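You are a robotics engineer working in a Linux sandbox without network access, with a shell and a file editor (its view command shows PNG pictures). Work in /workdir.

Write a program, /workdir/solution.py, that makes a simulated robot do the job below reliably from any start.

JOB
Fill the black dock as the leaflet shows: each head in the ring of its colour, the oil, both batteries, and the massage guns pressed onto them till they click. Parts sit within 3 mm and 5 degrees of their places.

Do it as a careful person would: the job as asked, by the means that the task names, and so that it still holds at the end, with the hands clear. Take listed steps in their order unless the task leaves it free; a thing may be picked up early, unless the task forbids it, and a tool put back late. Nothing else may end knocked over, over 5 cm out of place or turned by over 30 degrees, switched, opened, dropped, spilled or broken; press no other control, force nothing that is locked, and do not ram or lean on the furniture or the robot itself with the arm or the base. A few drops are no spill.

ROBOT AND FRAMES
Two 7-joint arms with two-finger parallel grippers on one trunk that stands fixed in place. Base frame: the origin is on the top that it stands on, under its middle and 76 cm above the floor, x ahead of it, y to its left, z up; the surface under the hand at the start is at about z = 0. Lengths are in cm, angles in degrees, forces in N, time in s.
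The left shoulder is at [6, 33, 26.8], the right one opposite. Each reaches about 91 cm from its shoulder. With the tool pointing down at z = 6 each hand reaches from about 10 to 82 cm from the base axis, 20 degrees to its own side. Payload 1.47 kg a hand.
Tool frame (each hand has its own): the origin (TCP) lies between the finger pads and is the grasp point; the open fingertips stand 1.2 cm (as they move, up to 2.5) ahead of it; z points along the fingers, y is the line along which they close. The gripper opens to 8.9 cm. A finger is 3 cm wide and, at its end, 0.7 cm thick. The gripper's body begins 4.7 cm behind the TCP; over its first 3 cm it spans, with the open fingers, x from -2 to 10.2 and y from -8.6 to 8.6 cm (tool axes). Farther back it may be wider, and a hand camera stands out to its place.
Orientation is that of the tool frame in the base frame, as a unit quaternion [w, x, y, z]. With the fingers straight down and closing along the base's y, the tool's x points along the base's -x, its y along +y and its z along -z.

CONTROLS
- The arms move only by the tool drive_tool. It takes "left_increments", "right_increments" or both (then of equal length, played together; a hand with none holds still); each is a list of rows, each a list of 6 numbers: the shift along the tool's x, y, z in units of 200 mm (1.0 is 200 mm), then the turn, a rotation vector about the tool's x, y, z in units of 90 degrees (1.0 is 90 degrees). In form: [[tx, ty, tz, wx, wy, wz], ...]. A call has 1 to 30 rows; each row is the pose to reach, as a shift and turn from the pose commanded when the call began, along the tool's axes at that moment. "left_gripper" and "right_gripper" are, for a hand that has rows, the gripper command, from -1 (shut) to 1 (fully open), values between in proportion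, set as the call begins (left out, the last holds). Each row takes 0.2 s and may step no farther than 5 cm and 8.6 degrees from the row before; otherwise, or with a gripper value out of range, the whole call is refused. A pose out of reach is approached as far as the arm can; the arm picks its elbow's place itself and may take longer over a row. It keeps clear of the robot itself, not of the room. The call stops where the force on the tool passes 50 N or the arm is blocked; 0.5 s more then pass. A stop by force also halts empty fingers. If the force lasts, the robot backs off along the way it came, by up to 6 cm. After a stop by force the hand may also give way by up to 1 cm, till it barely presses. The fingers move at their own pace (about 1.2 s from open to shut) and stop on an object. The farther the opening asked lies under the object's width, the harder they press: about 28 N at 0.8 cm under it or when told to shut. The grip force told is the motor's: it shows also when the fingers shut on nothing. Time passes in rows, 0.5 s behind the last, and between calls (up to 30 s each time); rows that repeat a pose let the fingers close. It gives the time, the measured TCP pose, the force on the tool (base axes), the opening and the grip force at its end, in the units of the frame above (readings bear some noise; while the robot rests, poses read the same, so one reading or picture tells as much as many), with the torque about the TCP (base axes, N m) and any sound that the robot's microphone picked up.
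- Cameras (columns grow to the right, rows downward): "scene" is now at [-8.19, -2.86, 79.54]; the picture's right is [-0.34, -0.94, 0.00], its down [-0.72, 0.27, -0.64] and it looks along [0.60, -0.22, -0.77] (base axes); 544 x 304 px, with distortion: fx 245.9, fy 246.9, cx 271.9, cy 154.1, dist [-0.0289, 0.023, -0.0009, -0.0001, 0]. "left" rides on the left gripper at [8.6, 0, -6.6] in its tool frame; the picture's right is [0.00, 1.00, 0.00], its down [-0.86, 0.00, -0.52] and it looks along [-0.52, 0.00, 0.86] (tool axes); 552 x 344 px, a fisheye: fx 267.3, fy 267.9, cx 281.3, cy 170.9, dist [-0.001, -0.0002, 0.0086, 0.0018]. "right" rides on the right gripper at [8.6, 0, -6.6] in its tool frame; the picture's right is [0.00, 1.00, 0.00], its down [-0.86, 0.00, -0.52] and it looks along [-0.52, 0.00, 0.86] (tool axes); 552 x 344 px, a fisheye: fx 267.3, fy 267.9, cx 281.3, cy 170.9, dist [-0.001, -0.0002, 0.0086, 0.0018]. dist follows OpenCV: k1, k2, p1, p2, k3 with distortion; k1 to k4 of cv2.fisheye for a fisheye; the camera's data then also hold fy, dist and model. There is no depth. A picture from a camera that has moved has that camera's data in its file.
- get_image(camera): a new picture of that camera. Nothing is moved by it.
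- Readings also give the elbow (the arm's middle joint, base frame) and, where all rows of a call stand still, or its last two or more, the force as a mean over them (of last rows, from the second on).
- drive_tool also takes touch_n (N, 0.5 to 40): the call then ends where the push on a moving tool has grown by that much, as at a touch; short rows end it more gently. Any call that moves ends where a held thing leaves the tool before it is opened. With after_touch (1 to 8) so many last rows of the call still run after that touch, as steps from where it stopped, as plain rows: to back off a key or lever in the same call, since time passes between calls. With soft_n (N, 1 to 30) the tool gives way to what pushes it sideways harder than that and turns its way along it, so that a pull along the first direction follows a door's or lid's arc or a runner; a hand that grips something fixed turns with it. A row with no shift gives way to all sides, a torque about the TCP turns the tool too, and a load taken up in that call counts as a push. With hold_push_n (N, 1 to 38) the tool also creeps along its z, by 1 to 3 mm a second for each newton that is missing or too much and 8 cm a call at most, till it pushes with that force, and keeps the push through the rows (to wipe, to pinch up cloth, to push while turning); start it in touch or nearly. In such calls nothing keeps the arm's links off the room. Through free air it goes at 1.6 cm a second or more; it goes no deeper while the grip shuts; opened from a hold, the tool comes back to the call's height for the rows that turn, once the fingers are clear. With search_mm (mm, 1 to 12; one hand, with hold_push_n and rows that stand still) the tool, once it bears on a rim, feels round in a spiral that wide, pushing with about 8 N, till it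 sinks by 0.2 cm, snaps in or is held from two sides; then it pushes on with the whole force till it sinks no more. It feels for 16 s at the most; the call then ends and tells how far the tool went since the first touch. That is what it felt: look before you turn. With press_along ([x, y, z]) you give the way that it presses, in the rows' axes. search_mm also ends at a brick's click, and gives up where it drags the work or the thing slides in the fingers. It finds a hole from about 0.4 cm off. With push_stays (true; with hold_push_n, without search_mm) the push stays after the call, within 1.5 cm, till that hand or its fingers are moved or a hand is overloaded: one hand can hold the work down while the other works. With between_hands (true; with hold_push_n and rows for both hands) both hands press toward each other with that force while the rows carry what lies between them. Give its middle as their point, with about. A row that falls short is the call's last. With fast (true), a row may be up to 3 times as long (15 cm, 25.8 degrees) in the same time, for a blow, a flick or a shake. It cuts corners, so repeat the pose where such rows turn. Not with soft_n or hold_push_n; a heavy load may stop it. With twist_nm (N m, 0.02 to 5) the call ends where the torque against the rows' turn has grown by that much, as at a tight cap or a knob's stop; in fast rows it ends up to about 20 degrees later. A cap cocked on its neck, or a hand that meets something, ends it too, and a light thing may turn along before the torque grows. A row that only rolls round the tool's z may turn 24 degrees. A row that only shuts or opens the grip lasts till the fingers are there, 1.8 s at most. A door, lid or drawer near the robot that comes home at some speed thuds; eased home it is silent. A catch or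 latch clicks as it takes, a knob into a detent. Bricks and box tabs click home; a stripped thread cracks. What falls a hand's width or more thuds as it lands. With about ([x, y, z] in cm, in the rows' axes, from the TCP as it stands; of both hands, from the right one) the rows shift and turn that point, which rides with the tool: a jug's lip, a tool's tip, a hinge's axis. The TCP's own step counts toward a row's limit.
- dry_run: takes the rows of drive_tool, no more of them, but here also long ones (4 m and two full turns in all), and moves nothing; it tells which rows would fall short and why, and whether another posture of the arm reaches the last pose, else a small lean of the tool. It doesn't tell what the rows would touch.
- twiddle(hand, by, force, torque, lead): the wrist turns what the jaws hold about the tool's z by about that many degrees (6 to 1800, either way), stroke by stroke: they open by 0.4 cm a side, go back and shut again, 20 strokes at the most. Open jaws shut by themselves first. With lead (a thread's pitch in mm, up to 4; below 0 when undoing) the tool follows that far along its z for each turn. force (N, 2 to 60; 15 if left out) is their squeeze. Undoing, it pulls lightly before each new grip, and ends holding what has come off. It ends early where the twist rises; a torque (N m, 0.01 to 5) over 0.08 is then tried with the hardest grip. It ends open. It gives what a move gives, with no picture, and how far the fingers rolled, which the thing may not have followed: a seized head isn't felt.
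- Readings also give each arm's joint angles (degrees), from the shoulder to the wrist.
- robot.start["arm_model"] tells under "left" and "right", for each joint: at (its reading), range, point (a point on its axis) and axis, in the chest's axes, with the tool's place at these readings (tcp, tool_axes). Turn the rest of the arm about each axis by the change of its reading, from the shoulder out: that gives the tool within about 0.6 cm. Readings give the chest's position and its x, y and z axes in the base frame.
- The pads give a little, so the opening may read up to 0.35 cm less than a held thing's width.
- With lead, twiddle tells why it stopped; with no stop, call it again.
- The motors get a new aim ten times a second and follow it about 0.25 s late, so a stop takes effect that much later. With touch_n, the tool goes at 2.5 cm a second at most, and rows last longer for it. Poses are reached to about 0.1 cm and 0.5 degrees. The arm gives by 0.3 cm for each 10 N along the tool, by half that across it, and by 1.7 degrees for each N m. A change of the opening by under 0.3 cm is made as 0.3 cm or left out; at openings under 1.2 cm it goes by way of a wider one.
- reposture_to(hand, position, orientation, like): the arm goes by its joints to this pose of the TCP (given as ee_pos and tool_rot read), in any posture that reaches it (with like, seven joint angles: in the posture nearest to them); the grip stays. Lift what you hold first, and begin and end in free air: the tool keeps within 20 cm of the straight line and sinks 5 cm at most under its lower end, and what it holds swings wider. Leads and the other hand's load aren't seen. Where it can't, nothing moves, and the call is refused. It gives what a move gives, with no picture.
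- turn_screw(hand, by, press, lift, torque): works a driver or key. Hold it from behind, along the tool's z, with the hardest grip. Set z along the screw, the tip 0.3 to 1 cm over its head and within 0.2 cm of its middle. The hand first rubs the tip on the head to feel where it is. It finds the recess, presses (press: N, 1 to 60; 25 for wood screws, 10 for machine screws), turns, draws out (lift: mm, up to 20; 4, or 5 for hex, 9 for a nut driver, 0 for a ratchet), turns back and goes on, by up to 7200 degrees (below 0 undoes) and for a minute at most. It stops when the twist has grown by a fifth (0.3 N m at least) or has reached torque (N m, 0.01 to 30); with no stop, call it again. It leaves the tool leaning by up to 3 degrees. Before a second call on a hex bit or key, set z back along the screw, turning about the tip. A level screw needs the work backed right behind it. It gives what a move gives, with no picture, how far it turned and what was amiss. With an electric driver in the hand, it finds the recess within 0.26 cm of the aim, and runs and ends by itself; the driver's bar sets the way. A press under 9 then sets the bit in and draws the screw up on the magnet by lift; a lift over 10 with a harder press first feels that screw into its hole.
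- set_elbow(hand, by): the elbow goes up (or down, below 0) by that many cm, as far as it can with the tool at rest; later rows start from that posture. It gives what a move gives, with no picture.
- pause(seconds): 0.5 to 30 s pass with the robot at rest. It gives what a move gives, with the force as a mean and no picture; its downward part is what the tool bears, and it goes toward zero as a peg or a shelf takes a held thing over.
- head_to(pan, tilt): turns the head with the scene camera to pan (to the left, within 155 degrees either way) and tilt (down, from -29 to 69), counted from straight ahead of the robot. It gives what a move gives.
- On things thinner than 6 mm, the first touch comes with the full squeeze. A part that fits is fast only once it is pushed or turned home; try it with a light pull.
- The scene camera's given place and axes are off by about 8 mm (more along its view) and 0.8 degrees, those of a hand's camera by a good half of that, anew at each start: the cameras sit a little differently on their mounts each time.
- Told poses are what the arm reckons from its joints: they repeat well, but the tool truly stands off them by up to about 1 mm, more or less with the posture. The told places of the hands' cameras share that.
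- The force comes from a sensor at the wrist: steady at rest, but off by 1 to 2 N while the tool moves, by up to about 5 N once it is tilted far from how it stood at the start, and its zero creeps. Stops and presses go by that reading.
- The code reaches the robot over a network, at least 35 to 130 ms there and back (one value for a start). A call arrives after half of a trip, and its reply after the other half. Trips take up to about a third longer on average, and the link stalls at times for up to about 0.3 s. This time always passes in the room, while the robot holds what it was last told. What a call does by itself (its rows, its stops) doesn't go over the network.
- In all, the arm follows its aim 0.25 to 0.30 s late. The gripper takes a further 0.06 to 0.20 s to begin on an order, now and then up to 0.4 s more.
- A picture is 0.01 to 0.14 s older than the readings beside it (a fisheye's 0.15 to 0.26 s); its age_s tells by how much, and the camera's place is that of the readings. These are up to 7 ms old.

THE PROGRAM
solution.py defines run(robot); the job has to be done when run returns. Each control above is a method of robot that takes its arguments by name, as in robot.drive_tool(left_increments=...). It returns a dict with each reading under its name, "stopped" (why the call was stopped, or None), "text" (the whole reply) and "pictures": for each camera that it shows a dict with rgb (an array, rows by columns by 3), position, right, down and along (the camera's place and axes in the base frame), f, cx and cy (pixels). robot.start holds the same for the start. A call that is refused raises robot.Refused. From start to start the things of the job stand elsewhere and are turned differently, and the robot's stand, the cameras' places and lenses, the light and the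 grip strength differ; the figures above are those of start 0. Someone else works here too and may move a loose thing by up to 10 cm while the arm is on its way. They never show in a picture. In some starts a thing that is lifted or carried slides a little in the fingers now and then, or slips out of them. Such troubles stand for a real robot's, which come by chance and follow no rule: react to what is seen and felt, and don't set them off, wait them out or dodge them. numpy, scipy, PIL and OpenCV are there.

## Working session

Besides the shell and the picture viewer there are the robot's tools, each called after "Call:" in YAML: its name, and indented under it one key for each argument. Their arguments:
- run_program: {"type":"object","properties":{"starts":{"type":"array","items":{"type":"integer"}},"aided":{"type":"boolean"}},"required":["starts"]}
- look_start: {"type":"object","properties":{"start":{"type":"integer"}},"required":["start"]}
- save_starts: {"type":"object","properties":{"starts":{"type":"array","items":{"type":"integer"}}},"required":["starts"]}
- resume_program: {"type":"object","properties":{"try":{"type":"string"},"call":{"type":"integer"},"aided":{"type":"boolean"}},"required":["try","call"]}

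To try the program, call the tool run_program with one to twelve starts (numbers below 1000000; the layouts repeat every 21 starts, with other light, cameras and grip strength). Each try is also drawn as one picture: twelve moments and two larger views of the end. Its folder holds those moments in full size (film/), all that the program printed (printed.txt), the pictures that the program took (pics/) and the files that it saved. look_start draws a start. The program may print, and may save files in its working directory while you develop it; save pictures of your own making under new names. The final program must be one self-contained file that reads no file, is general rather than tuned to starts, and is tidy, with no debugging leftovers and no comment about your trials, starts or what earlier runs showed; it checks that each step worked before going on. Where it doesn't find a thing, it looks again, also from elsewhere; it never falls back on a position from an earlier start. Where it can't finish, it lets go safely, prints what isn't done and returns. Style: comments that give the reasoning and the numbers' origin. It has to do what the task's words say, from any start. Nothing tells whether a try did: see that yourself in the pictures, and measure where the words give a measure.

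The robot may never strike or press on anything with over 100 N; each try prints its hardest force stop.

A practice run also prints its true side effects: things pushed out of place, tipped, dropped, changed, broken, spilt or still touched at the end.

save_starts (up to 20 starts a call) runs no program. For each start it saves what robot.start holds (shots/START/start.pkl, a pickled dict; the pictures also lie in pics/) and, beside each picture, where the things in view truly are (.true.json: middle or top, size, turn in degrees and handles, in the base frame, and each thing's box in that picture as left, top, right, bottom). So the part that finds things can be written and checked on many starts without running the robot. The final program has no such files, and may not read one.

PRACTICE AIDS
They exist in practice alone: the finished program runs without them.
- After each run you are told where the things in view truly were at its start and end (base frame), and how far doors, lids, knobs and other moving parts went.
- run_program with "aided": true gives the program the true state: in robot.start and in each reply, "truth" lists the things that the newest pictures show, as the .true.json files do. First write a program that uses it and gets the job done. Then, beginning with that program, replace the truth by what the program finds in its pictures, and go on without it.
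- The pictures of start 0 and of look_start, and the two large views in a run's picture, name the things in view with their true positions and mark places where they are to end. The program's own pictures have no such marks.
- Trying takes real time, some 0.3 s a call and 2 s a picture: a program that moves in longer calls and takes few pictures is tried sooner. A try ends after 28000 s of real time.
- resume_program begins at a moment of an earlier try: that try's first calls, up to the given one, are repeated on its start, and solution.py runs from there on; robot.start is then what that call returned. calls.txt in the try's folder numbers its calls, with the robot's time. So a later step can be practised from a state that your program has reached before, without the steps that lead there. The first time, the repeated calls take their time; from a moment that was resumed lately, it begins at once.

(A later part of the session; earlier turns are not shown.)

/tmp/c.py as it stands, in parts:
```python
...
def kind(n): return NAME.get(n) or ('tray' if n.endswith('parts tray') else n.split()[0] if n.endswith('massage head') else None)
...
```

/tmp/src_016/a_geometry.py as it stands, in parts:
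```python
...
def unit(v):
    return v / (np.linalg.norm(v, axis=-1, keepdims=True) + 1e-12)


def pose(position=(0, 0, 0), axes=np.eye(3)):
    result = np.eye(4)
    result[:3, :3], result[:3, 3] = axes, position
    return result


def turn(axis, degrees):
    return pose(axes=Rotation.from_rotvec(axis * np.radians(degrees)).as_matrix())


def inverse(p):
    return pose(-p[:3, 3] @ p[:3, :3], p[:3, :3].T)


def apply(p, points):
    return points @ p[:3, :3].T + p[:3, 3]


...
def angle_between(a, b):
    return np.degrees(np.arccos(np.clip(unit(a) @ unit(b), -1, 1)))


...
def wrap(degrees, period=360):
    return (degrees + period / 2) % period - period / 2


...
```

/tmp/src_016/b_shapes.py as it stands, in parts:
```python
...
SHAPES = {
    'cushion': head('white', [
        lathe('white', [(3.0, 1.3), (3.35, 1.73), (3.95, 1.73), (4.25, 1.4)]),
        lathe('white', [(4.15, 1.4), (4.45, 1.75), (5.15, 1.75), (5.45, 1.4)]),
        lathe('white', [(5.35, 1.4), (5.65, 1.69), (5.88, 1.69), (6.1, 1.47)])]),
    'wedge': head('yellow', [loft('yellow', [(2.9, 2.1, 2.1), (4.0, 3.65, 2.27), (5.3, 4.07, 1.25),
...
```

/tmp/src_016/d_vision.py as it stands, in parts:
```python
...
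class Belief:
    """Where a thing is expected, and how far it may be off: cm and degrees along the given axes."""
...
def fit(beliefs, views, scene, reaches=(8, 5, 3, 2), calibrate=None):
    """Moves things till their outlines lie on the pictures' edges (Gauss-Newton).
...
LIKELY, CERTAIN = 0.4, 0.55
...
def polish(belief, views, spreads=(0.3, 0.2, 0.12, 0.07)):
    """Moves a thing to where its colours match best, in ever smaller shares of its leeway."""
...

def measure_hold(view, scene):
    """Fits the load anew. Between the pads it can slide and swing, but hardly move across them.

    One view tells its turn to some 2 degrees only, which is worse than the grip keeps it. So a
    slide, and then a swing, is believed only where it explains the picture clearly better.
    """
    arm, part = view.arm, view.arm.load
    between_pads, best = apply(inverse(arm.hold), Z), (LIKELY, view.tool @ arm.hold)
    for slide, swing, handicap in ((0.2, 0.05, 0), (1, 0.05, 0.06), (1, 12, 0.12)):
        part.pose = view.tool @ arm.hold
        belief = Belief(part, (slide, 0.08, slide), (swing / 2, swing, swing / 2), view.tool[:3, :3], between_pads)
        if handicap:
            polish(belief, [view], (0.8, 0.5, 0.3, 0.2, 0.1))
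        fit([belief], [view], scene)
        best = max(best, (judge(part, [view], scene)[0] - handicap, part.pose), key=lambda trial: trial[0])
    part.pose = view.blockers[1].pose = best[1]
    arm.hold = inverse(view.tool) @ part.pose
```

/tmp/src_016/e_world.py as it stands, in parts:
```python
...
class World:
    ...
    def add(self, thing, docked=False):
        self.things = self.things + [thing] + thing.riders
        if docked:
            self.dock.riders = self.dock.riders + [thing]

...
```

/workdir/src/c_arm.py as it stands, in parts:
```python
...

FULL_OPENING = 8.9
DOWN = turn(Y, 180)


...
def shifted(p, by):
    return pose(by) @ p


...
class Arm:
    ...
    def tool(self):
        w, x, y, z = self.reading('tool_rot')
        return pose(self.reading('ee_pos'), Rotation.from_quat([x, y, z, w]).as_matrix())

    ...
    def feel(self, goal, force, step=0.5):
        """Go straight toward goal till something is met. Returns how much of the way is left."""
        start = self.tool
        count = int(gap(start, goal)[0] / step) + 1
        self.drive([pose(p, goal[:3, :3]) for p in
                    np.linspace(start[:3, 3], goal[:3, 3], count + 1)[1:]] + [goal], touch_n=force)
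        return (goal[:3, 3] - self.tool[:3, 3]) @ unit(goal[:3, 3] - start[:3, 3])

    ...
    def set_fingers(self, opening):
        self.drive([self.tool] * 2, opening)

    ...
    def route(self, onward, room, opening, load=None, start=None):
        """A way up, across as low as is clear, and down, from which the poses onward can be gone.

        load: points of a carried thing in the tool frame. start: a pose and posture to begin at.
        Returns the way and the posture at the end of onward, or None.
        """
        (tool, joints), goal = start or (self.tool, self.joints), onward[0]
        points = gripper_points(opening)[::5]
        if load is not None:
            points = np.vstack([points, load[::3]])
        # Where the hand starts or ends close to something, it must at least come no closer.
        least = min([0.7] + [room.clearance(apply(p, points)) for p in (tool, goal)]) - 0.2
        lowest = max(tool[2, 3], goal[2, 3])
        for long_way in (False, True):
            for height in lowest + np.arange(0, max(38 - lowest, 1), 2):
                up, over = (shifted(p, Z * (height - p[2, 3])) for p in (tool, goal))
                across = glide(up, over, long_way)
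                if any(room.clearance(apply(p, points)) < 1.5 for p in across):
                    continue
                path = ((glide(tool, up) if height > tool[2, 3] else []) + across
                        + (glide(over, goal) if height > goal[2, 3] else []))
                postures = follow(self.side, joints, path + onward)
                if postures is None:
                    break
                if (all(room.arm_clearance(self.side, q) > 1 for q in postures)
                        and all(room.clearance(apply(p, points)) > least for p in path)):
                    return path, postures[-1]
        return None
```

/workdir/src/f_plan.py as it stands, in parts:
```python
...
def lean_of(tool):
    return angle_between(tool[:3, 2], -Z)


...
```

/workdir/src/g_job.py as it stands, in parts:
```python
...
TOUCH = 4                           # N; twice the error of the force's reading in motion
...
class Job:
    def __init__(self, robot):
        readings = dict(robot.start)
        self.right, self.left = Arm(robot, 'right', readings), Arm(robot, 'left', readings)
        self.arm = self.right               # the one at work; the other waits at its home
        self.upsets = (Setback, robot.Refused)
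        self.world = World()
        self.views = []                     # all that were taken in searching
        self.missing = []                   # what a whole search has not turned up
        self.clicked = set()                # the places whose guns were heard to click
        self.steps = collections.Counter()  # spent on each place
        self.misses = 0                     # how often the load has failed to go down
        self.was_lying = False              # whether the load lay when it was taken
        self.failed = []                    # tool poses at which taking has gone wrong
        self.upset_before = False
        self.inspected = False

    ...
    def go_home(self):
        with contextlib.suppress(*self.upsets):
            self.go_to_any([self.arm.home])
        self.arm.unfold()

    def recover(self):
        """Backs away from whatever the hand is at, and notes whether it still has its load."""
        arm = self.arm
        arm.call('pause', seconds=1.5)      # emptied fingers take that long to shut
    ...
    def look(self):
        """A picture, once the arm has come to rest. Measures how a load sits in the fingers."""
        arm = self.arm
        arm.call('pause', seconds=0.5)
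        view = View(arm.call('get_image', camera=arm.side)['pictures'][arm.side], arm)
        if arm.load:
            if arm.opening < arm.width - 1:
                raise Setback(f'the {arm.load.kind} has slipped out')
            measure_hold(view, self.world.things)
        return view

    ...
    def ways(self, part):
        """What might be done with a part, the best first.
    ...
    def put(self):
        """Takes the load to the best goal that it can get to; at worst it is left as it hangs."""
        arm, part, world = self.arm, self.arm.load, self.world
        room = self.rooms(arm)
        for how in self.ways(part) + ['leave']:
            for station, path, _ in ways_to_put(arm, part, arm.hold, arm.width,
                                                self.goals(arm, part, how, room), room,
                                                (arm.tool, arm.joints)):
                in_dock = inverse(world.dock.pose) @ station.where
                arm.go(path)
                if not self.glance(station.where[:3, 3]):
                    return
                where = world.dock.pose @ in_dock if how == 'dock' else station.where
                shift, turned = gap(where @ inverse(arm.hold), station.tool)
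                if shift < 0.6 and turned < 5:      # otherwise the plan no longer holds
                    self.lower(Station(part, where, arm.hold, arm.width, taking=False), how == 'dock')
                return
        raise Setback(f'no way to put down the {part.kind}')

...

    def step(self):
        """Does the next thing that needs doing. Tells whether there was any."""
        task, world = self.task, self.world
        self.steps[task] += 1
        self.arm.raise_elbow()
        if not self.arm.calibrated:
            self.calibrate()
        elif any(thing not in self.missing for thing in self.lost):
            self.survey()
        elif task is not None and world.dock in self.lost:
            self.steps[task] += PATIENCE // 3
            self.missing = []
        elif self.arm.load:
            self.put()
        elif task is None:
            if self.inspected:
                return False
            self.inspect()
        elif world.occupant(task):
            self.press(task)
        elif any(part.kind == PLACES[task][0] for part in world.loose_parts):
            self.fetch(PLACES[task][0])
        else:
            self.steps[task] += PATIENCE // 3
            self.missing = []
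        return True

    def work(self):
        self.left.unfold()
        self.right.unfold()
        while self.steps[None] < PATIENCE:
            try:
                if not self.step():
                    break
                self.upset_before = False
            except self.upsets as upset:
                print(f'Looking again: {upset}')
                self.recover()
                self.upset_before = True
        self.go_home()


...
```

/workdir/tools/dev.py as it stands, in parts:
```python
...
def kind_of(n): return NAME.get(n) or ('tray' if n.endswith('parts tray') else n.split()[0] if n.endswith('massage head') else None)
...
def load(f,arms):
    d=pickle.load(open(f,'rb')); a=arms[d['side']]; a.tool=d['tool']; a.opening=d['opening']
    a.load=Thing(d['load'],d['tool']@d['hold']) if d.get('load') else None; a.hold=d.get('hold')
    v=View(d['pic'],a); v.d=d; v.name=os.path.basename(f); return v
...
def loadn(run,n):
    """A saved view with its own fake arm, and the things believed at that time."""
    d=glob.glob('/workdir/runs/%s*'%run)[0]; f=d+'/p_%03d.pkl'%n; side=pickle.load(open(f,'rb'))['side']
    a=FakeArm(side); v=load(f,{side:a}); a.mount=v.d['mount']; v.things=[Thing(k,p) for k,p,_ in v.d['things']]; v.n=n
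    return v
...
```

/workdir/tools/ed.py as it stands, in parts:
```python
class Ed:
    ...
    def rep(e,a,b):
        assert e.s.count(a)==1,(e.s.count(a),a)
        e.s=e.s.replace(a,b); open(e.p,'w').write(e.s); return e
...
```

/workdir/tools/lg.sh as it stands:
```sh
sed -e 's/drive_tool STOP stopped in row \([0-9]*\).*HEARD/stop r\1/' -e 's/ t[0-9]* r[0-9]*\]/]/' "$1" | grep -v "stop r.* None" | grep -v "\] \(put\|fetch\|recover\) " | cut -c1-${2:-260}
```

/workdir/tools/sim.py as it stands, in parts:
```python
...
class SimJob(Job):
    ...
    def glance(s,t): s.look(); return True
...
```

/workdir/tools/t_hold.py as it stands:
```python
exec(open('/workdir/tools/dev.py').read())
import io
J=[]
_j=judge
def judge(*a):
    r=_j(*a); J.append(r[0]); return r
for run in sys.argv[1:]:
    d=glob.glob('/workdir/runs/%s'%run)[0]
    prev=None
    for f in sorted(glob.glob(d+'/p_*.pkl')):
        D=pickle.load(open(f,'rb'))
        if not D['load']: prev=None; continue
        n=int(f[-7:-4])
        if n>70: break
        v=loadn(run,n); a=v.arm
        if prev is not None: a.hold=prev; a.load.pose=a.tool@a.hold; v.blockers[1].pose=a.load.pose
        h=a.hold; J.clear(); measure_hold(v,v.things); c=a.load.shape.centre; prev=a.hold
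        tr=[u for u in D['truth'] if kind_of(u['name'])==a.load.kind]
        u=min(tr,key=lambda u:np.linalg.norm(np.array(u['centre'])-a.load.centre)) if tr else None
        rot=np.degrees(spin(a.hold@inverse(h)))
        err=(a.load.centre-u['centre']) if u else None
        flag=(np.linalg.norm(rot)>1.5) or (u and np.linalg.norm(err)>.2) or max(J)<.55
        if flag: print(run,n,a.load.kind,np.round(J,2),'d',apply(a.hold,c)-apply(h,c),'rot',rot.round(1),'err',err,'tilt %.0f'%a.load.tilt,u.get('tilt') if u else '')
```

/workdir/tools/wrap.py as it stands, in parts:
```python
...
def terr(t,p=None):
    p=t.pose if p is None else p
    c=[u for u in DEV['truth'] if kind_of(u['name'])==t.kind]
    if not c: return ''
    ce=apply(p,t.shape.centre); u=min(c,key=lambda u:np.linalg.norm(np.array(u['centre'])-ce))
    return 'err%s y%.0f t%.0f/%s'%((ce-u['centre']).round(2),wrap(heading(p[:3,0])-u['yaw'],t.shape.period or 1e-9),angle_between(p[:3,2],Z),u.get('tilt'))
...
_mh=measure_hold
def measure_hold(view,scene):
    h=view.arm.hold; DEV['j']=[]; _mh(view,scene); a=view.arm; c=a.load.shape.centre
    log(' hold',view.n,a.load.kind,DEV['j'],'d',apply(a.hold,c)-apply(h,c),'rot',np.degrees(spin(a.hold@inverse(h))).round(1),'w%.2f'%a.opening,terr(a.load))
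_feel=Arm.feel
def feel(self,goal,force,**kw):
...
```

View /workdir/v/a.png

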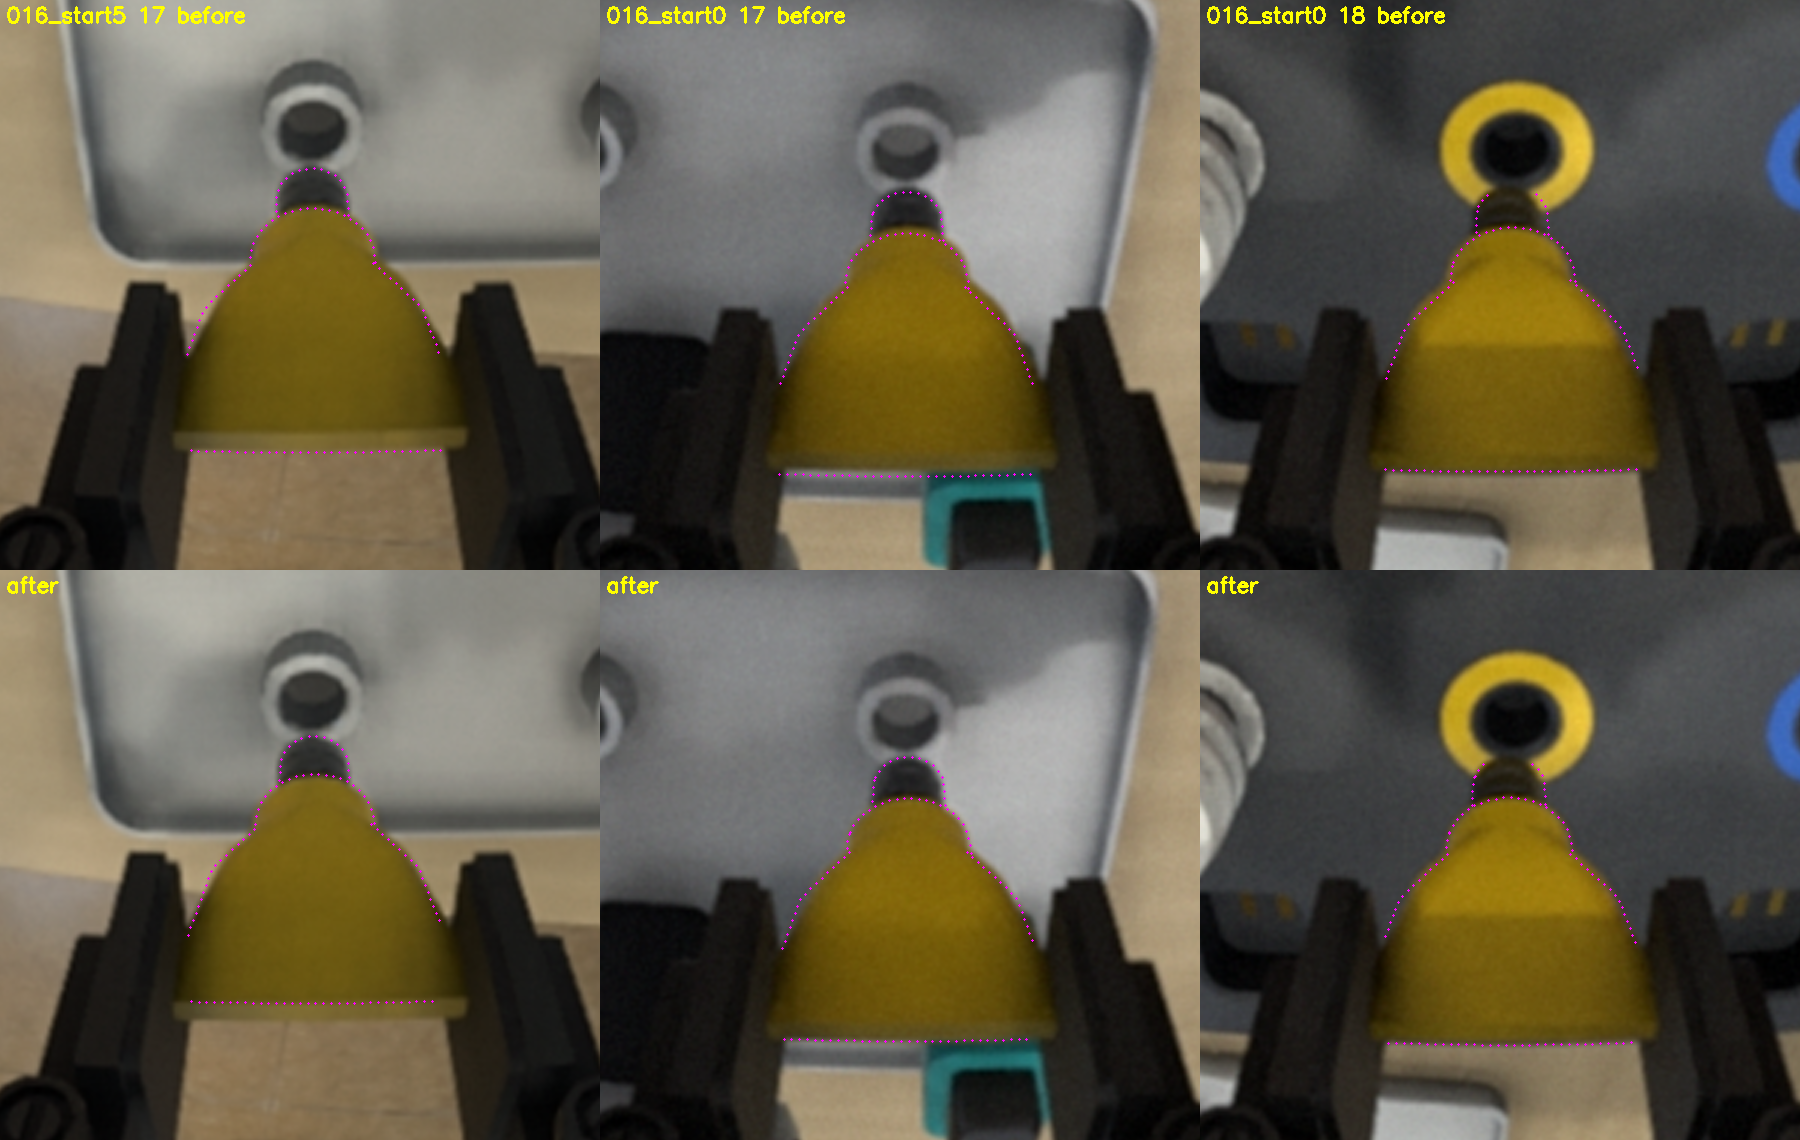

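```bash
cd /workdir; export OMP_NUM_THREADS=1; cat > /tmp/t.py <<'EOF'
exec(open('/workdir/tools/dev.py').read())
# true centre of the load in the tool frame, between successive in-hand views
for d in sorted(glob.glob('/workdir/runs/01[456]*')):
    prev=None
    for f in sorted(glob.glob(d+'/p_*.pkl')):
        D=pickle.load(open(f,'rb'))
        if not D.get('load') or not D['truth']: prev=None; continue
        c=apply(D['tool']@D['hold'],SHAPES[D['load']].centre)
        tr=[u for u in D['truth'] if kind_of(u['name'])==D['load']]
        if not tr: continue
        u=min(tr,key=lambda u:np.linalg.norm(np.array(u['centre'])-c))
        p=apply(inverse(D['tool']),np.array(u['centre']))
        ref=prev if prev is not None else apply(D['hold'],SHAPES[D['load']].centre)
        if np.linalg.norm(p-ref)>.3 and lean_of(D['tool'])<20 or u.get('tilt',0)>3 and u.get('tilt',0)<60 and lean_of(D['tool'])<20: print(d[-11:],f[-7:-4],D['load'],'first' if prev is None else 'later',(p-ref).round(2),'tilt',u.get('tilt'),'lean %.0f'%lean_of(D['tool']),'w %.2f'%D['opening'])
        prev=p
EOF
python /tmp/t.py | cut -c1-120
```

```text
/015_start8 038 ball later [0.01 0.02 0.02] tilt 11 lean 4 w 4.09
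/015_start8 040 ball later [-0.02  0.01 -0.06] tilt 11 lean 4 w 4.03
/015_start8 055 battery first [-0.32  0.03  1.21] tilt 0 lean 15 w 4.00
/015_start8 061 gun later [ 0.   -0.03  0.05] tilt 4 lean 4 w 5.00
/015_start8 063 gun later [-0.04  0.06  0.07] tilt 4 lean 4 w 4.97
/015_start8 064 gun later [ 0.02 -0.11 -0.08] tilt 10 lean 10 w 4.97
/015_start8 066 gun later [-0.04 -0.   -0.08] tilt 11 lean 11 w 4.97
/016_start0 033 flat first [-0.33 -0.01  0.08] tilt 1 lean 15 w 3.75
016_start16 027 bullet later [-0.05  0.06  0.01] tilt 10 lean 10 w 2.36
/016_start2 018 wedge later [0.03 0.13 0.29] tilt 0 lean 0 w 4.20
/016_start2 037 bullet later [-0.01  0.04  0.04] tilt 11 lean 11 w 2.37
/016_start2 038 bullet later [-0.05 -0.04  0.12] tilt 12 lean 11 w 2.32
/016_start2 039 bullet later [-0.01 -0.06  0.03] tilt 12 lean 11 w 2.32
/016_start2 040 bullet later [-0.05  0.04  0.03] tilt 12 lean 11 w 2.32
/016_start2 041 bullet later [ 0.02 -0.   -0.03] tilt 11 lean 11 w 2.32
/016_start2 042 bullet later [-0.01 -0.   -0.07] tilt 11 lean 11 w 2.32
/016_start2 043 bullet later [0.04 0.02 0.07] tilt 11 lean 11 w 2.32
/016_start2 044 bullet later [-0.01  0.01 -0.02] tilt 11 lean 11 w 2.32
/016_start2 045 bullet later [-0.02  0.04  0.04] tilt 11 lean 11 w 2.32
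/016_start2 046 bullet later [ 0.   -0.04 -0.04] tilt 12 lean 12 w 2.32
/016_start2 047 bullet later [-0.02 -0.03  0.02] tilt 11 lean 11 w 2.32
/016_start2 048 bullet later [ 0.04  0.04 -0.07] tilt 11 lean 12 w 2.32
/016_start2 049 bullet later [-0.03  0.    0.06] tilt 11 lean 11 w 2.32
/016_start2 050 bullet later [0.02 0.   0.02] tilt 11 lean 11 w 2.32
/016_start2 051 bullet later [ 0.06 -0.08 -0.08] tilt 11 lean 11 w 2.32
/016_start2 052 bullet later [-0.11  0.03 -0.  ] tilt 11 lean 11 w 2.32
/016_start2 053 bullet later [-0.01  0.03 -0.  ] tilt 11 lean 11 w 2.32
/016_start2 054 bullet later [0.01 0.02 0.07] tilt 11 lean 11 w 2.32
/016_start2 055 bullet later [ 0.07  0.   -0.03] tilt 11 lean 11 w 2.32
/016_start2 056 bullet later [-0.04 -0.01  0.  ] tilt 11 lean 11 w 2.32
/016_start2 057 bullet later [ 0.04 -0.03  0.02] tilt 11 lean 11 w 2.32
/016_start2 088 battery later [-0.02 -0.09  0.42] tilt 0 lean 0 w 4.00
/016_start5 014 cushion later [0.04 0.04 0.43] tilt 0 lean 0 w 3.35
/016_start5 018 wedge later [-0.    0.03  0.33] tilt 0 lean 0 w 4.21
```

```bash
cd /workdir; export OMP_NUM_THREADS=1; cp -r src /tmp/src_017; cat > /tmp/e.py <<'EOF'
exec(open('/workdir/tools/ed.py').read())
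e=Ed('d_vision.py')
s=open('/workdir/src/d_vision.py').read()
i=s.index('def measure_hold')
s=s[:i]+'''def measure_hold(view, scene):
    """Fits the load anew. Tells whether it could be made out.

    One view tells its turn and its distance worse than the grip keeps them: as a rule it stays
    put or sinks straight down. So a swing about the pads, and then a slide aside, is believed
    only where it explains the picture clearly better.
    """
    arm, part, closing = view.arm, view.arm.load, view.tool[:3, 1]
    level = unit(np.cross(closing, Z))
    axes, between_pads = np.c_[level, closing, np.cross(level, closing)], apply(inverse(arm.hold), Z)
    best, where = 0, view.tool @ arm.hold
    for aside, swing, handicap in ((0.02, 0.05, 0), (0.02, 0.05, 0.03), (0.1, 15, 0.1),
                                   (1, 0.05, 0.12), (0.3, 70, 0.15), (1, 15, 0.2)):
        part.pose = view.tool @ arm.hold
        roll = min(swing / 2, 2)
        belief = Belief(part, (aside, 0.08, 1), (roll, swing, roll), axes, between_pads)
        if handicap:
            polish(belief, [view], (0.8, 0.8, 0.5, 0.3, 0.2, 0.1, 0.05))
        fit([belief], [view], scene)
        score, witnesses = judge(part, [view], scene)
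        if witnesses and score > LIKELY and score - handicap > best:
            best, where = score - handicap, part.pose
    part.pose = view.blockers[1].pose = where
    arm.hold = inverse(view.tool) @ where
    return best > 0
'''
open('/workdir/src/d_vision.py','w').write(s)
EOF
python /tmp/e.py; cat tools/ed.py; python tools/t_hold.py 015_start8 016_start0 016_start2 016_start5 > /tmp/h1.txt & python tools/t_hold.py 016_start9 016_start14 016_start16 > /tmp/h2.txt; wait; cat /tmp/h1.txt /tmp/h2.txt
```

```text
class Ed:
    def __init__(e,p): e.p='/workdir/src/'+p; e.s=open(e.p).read()
    def rep(e,a,b):
        assert e.s.count(a)==1,(e.s.count(a),a)
        e.s=e.s.replace(a,b); open(e.p,'w').write(e.s); return e
    def between(e,a,b,new):
        i=e.s.index(a); j=e.s.index(b,i) if b else len(e.s)
        e.s=e.s[:i]+new+e.s[j:]; open(e.p,'w').write(e.s); return e
015_start8 23 fork [0.84 0.84 0.86 0.84 0.86 0.86] d [-0.02  0.02  0.22] rot [0. 0. 0.] err [-0.17 -0.13 -0.22] tilt 0 0
016_start0 18 wedge [0.66 0.66 0.8  0.76 0.52 0.78] d [ 0.11 -0.05 -0.13] rot [0.5 1.2 0.2] err [-0.03 -0.2   0.11] tilt 1 1
016_start0 33 flat [0.64 0.64 0.71 0.71 0.72 0.73] d [-0.04  0.04 -0.08] rot [-0. -0.  0.] err [ 0.02 -0.32  0.08] tilt 1 1
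016_start0 34 flat [0.82 0.82 0.4  0.87 0.87 0.87] d [-0.    0.03  0.04] rot [ 0. -0. -0.] err [ 0.06 -0.29  0.06] tilt 0 0
016_start9 29 bullet [0.65 0.66 0.67 0.64 0.34 0.66] d [-0.    0.1  -0.02] rot [ 0. -0. -0.] err [-0.18 -0.04  0.08] tilt 0 1
016_start9 30 bullet [0.71 0.71 0.72 0.7  0.73 0.71] d [-0.    0.02  0.03] rot [ 0. -0. -0.] err [-0.2  -0.02  0.04] tilt 0 1
016_start9 33 flat [0.72 0.72 0.74 0.5  0.74 0.74] d [-0.03  0.07 -0.03] rot [ 0. -0. -0.] err [-0.24 -0.18  0.06] tilt 0 1
016_start9 34 flat [0.71 0.71 0.74 0.46 0.77 0.75] d [0.02 0.02 0.03] rot [ 0. -0. -0.] err [-0.2  -0.07 -0.03] tilt 0 1
016_start9 49 battery [0.74 0.74 0.91 0.75 0.91 0.92] d [0.04 0.11 0.01] rot [ 0.2 -1.8  0.2] err [-0.17 -0.09 -0.01] tilt 2 0
016_start9 54 gun [0.76 0.76 0.66 0.73 0.67 0.43] d [0.   0.08 0.01] rot [-0.  0. -0.] err [-0.18  0.05  0.14] tilt 0 0
016_start16 22 fork [0.88 0.88 0.92 0.07 0.93 0.92] d [-0.01 -0.01  0.04] rot [ 0.  0. -0.] err [-0.18 -0.15 -0.11] tilt 0 0
016_start16 37 bullet [0.89 0.89 0.91 0.9  0.91 0.91] d [ 0.01  0.08 -0.13] rot [-0.  0.  0.] err [-0.13 -0.15 -0.01] tilt 89 89
016_start16 41 bullet [0.93 0.93 0.91 0.93 0.91 0.91] d [ 0.02  0.06 -0.06] rot [-0.  0.  0.] err [-0.15 -0.18 -0.06] tilt 89 90
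016_start16 62 bullet [0.98 0.98 0.48 1.   0.18 0.91] d [0.04 0.07 0.06] rot [-0. -0.  0.] err [-0.41 -0.14  0.12] tilt 88 91
016_start16 63 bullet [0.77 0.77 0.85 0.98 0.78 0.56] d [-0.09  0.   -0.09] rot [ 0. -0.  0.] err [-0.23  0.18  0.38] tilt 0 2
```

```bash
cd /workdir; export OMP_NUM_THREADS=1; cat > tools/t_hold2.py <<'EOF'
exec(open('/workdir/tools/dev.py').read())
R=collections.defaultdict(list); T=[]
for run in sys.argv[1:]:
    d=glob.glob('/workdir/runs/%s'%run)[0]; seen=set()
    for f in sorted(glob.glob(d+'/p_*.pkl'))[::-1]:
        D=pickle.load(open(f,'rb'))
        if not D['load'] or D['load'] in seen: continue
        seen.add(D['load']); n=int(f[-7:-4]); v=loadn(run,n); a=v.arm; measure_hold(v,v.things); h0=a.hold
        g=-v.tool[2,:3]
        for name,P in [('s.4',pose(-.4*g)),('s1.3',pose(-1.3*g)),('x.5',pose(.5*X)),('r8',None),('r-20',None),('r45',None),('r-90',None)]:
            if P is None: P=pose(Z)@turn(Y,-float(name[1:]))@pose(-Z)@pose(-.3*g)
            a.hold=P@h0; t0=time.time(); ok=measure_hold(v,v.things); T.append(time.time()-t0)
            e=np.linalg.norm(a.hold[:3,3]-h0[:3,3]); an=angle_between(a.hold[:3,2],h0[:3,2])
            R[name].append('%s:%s'%(a.load.kind[:3],'ok' if e<.3 and an<4 else ('%.1f/%.0f'%(e,an) if ok else 'none')))
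for k,x in R.items(): print(k,sum(':ok' in i for i in x),'/',len(x),' '.join(i for i in x if ':ok' not in i))
print(np.mean(T))
EOF
python tools/t_hold2.py 015_start8 016_start0 > /tmp/h1.txt & python tools/t_hold2.py 016_start9 016_start5 > /tmp/h2.txt; wait; cat /tmp/h1.txt /tmp/h2.txt
```

```text
s.4 18 / 18 
s1.3 18 / 18 
x.5 12 / 18 oil:1.4/6 bal:0.7/0 fla:1.2/14 bul:0.5/9 for:0.6/8 cus:0.9/0
r8 13 / 18 bal:0.7/8 fla:0.6/8 for:1.2/8 wed:0.8/8 cus:none
r-20 15 / 18 bal:0.3/4 fla:1.2/15 wed:1.1/20
r45 11 / 18 bal:3.6/45 fla:3.2/45 bul:0.4/8 for:0.3/4 wed:8.2/96 cus:4.3/45 wed:3.0/30
r-90 8 / 18 gun:none bal:6.6/90 fla:1.2/14 for:none wed:1.3/22 cus:1.2/1 gun:none bul:1.9/37 wed:4.2/64 cus:none
0.3086252572044494
s.4 18 / 18 
s1.3 17 / 18 cus:none
x.5 10 / 18 fla:0.4/0 for:0.9/0 wed:1.0/0 cus:2.4/0 gun:1.2/8 fla:0.7/0 wed:0.9/0 cus:0.9/0
r8 14 / 18 for:1.0/8 cus:0.7/8 fla:0.7/8 wed:0.5/2
r-20 13 / 18 wed:0.6/3 cus:2.5/20 gun:1.2/8 fla:1.2/12 wed:1.4/20
r45 11 / 18 bal:3.6/45 for:0.7/8 wed:none cus:4.2/45 bal:3.6/45 fla:3.2/45 wed:none
r-90 8 / 18 gun:none bul:none for:none wed:none cus:0.7/1 gun:1.3/8 bal:2.2/38 fla:none bul:1.9/32 wed:0.7/0
0.31185380996219697
```

```bash
cd /workdir; sh tools/lg.sh runs/015_start8/log.txt 200 | grep -n -A14 "take . ball" | head -40
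```

```text
77:[c140] take r ball [66.8 -1.2  6.3] y-158 l15 c1.76 q[-12.   5.  12. 131.  17.  36. -56.]
78-[c143]  check [35] gun 0.77/1 d0.07 a1.5  | ball 1.00/1 d0.11 a1.3 err[-0.11 -0.04 -0.06] y0 t0/0 | tray 0.72/1 d0.02 a0.8 
79-[c145]  feel left 0.04 F [-0.2 -0.1 -0.5] off [ 0.02 -0.02  0.05]
80-[c149]  hold 36 ball ['0.92', '0.76'] d [0.01 0.06 0.05] rot [0.4 0.2 0.1] w4.09 err[-0.03 -0.08 -0.03] y-0 t0/0
81-[c152]  hold 37 ball ['0.96', '0.89'] d [-0.01 -0.02 -0.06] rot [-0.1 -1.5  0.1] w4.09 err[-0.08 -0.08  0.05] y0 t1/0
82-[c152]  check [37] oil 0.76/1 d0.06 a0.7  | wedge 0.82/1 d0.26 a4.0  | fork 0.95/1 d0.12 a2.3  | LOST flat 0.80/1 d0.61 a1.6 err[ 0.05 -0.05 -0.61] y0 t2/0
83-[c152] survey r 
84-[c156]  hold 38 ball ['0.87', '0.81'] d [0.   0.   0.03] rot [ 0.3  1.  -0.2] w4.09 err[-0.04  0.1   0.06] y-0 t11/11
85-[c159]  hold 39 ball ['0.85', '0.74'] d [ 0.07  0.02 -0.03] rot [-0.9  4.2 -0.1] w4.03 err[ 0.05 -0.08  0.06] y0 t12/8
86-[c162]  hold 40 ball ['0.84', '0.75'] d [-0.1   0.01 -0.01] rot [ 2.  -3.9  0.3] w4.03 err[ 0.08 -0.02 -0.02] y-0 t11/11
87-[c162]  check [38, 39, 40] dock 0.73/3 d0.09 a0.1 err[-0.11  0.09  0.02] y0 t0/0 | oil 0.71/2 d0.06 a0.4 err[-0.02  0.06 -0.03] y-0 t0/0 | cushion 0.66/2 d0.05 a2.4 err[-0.05  0.02 -0.06] y-0 t2/0 | w
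88-[c162]  search [38, 39, 40] [ 57. -29.   3.] not: leaflet 0.32 hunches []
89-      found flat 0.79 [ 56.75 -28.73   3.21] yaw 4 tilt 0 err[-0.05  0.07 -0.19] y-0 t0/0 RIDER
90-[c165]  hold 41 ball ['0.96', '0.68'] d [ 0.01 -0.03 -0.02] rot [1.1 0.8 0.5] w4.03 err[ 0.07 -0.02  0.08] y-0 t2/0
91-[c165]  check [41] dock 0.89/1 d0.10 a0.0 err[-0.03  0.03  0.02] y0 t0/0 | cushion 0.76/1 d0.09 a1.5  | fork 1.00/1 d0.16 a1.5  | bullet 1.00/1 d0.15 a1.5  | flat 0.97/1 d0.15 a0.4 
```

```bash
cd /workdir; export OMP_NUM_THREADS=1; cat > /tmp/e.py <<'EOF'
exec(open('/workdir/tools/ed.py').read())
Ed('d_vision.py').rep('''    for aside, swing, handicap in ((0.02, 0.05, 0), (0.02, 0.05, 0.03), (0.1, 15, 0.1),
                                   (1, 0.05, 0.12), (0.3, 70, 0.15), (1, 15, 0.2)):''','''    for aside, swing, handicap in ((0.03, 0.05, 0), (0.03, 0.05, 0.03), (0.1, 15, 0.1),
                                   (1, 0.05, 0.12), (0.3, 70, 0.15)):''')
Ed('c_arm.py').rep('''        lowest = max(tool[2, 3], goal[2, 3])
''','''        # A load is carried low in case it slips; an empty hand clears all that may have been moved.
        lowest = max(tool[2, 3], goal[2, 3], OVER_LOOSE_PARTS if load is None else 0)
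''').rep('''FULL_OPENING = 8.9
''','''FULL_OPENING = 8.9
OVER_LOOSE_PARTS = 15   # a gun in a tray reaches up to 11.5 cm, the fingertips 2.5 cm below the TCP
''')
e=Ed('g_job.py')
e.rep('''            measure_hold(view, self.world.things)
''','''            if not measure_hold(view, self.world.things):
                self.misses += 1
''').rep('''                if not self.glance(station.where[:3, 3]):
                    return
''','''                if not self.glance(station.where[:3, 3]) or how not in self.ways(part) + ['leave']:
                    return
''').rep('''                self.recover()
                self.upset_before = True
        self.go_home()
''','''                with contextlib.suppress(*self.upsets):
                    self.recover()
                self.upset_before = True
        with contextlib.suppress(*self.upsets):
            self.let_go()
        self.go_home()
''').rep('''    def step(self):
''','''    def let_go(self):
        """The last resort with a load: it is lowered where it hangs till it bears."""
        arm = self.arm
        if arm.load:
            arm.feel(shifted(arm.tool, -arm.tool[2, 3] * Z), TOUCH)
            arm.set_fingers(FULL_OPENING)
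            arm.load = None

    def step(self):
''').rep('''        self.misses = 0                     # how often the load has failed to go down''','''        self.misses = 0                     # how often the load has failed to go down or to show''')
s=open('/workdir/tools/wrap.py').read()
s=s.replace("_mh(view,scene); a=view.arm","ok=_mh(view,scene); a=view.arm").replace("terr(a.load))\n","terr(a.load)); return ok\n")
open('/workdir/tools/wrap.py','w').write(s)
EOF
python /tmp/e.py; sh tools/build.sh; python tools/sim.py 2 13 & python tools/sim.py 6 14; wait
```

```text
1888 solution.py
6 15s undone []
    flat r (63,17) y-142 l30^ c1.2 -> DOCK(63,-20) y150 l30^ c0.6 q[-20. -38.  24.]
    gun r (54,5) y-30 l32^ c0.1 -> DOCK(50,-11) y-90 l60v c0.6 q[-27. -25.  96.]
2 21s undone []
    gun r (55,2) y-175 l2 c0.6 -> lay(45,-42) y-120 l0 c1.8 q[-11.   1.  36.]
    gun r (46,-42) y60 l45^ c1.4 -> DOCK(54,-11) y-94 l45v c0.6 q[ 25. -44. 101.]
14 12s undone []
    gun r (59,4) y-119 l12^ c0.1 -> lay(40,10) y-60 l15^ c1.9 q[21.  9. 39.]
    gun r (41,9) y-60 l30^ c1.1 -> DOCK(52,-12) y-94 l60v c0.7 q[ -7. -34. 105.]
13 9s undone []
    gun r (51,-1) y-26 l47^ c0.2 -> DOCK(51,-16) y-94 l45v c0.6 q[-19. -25.  84.]
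```

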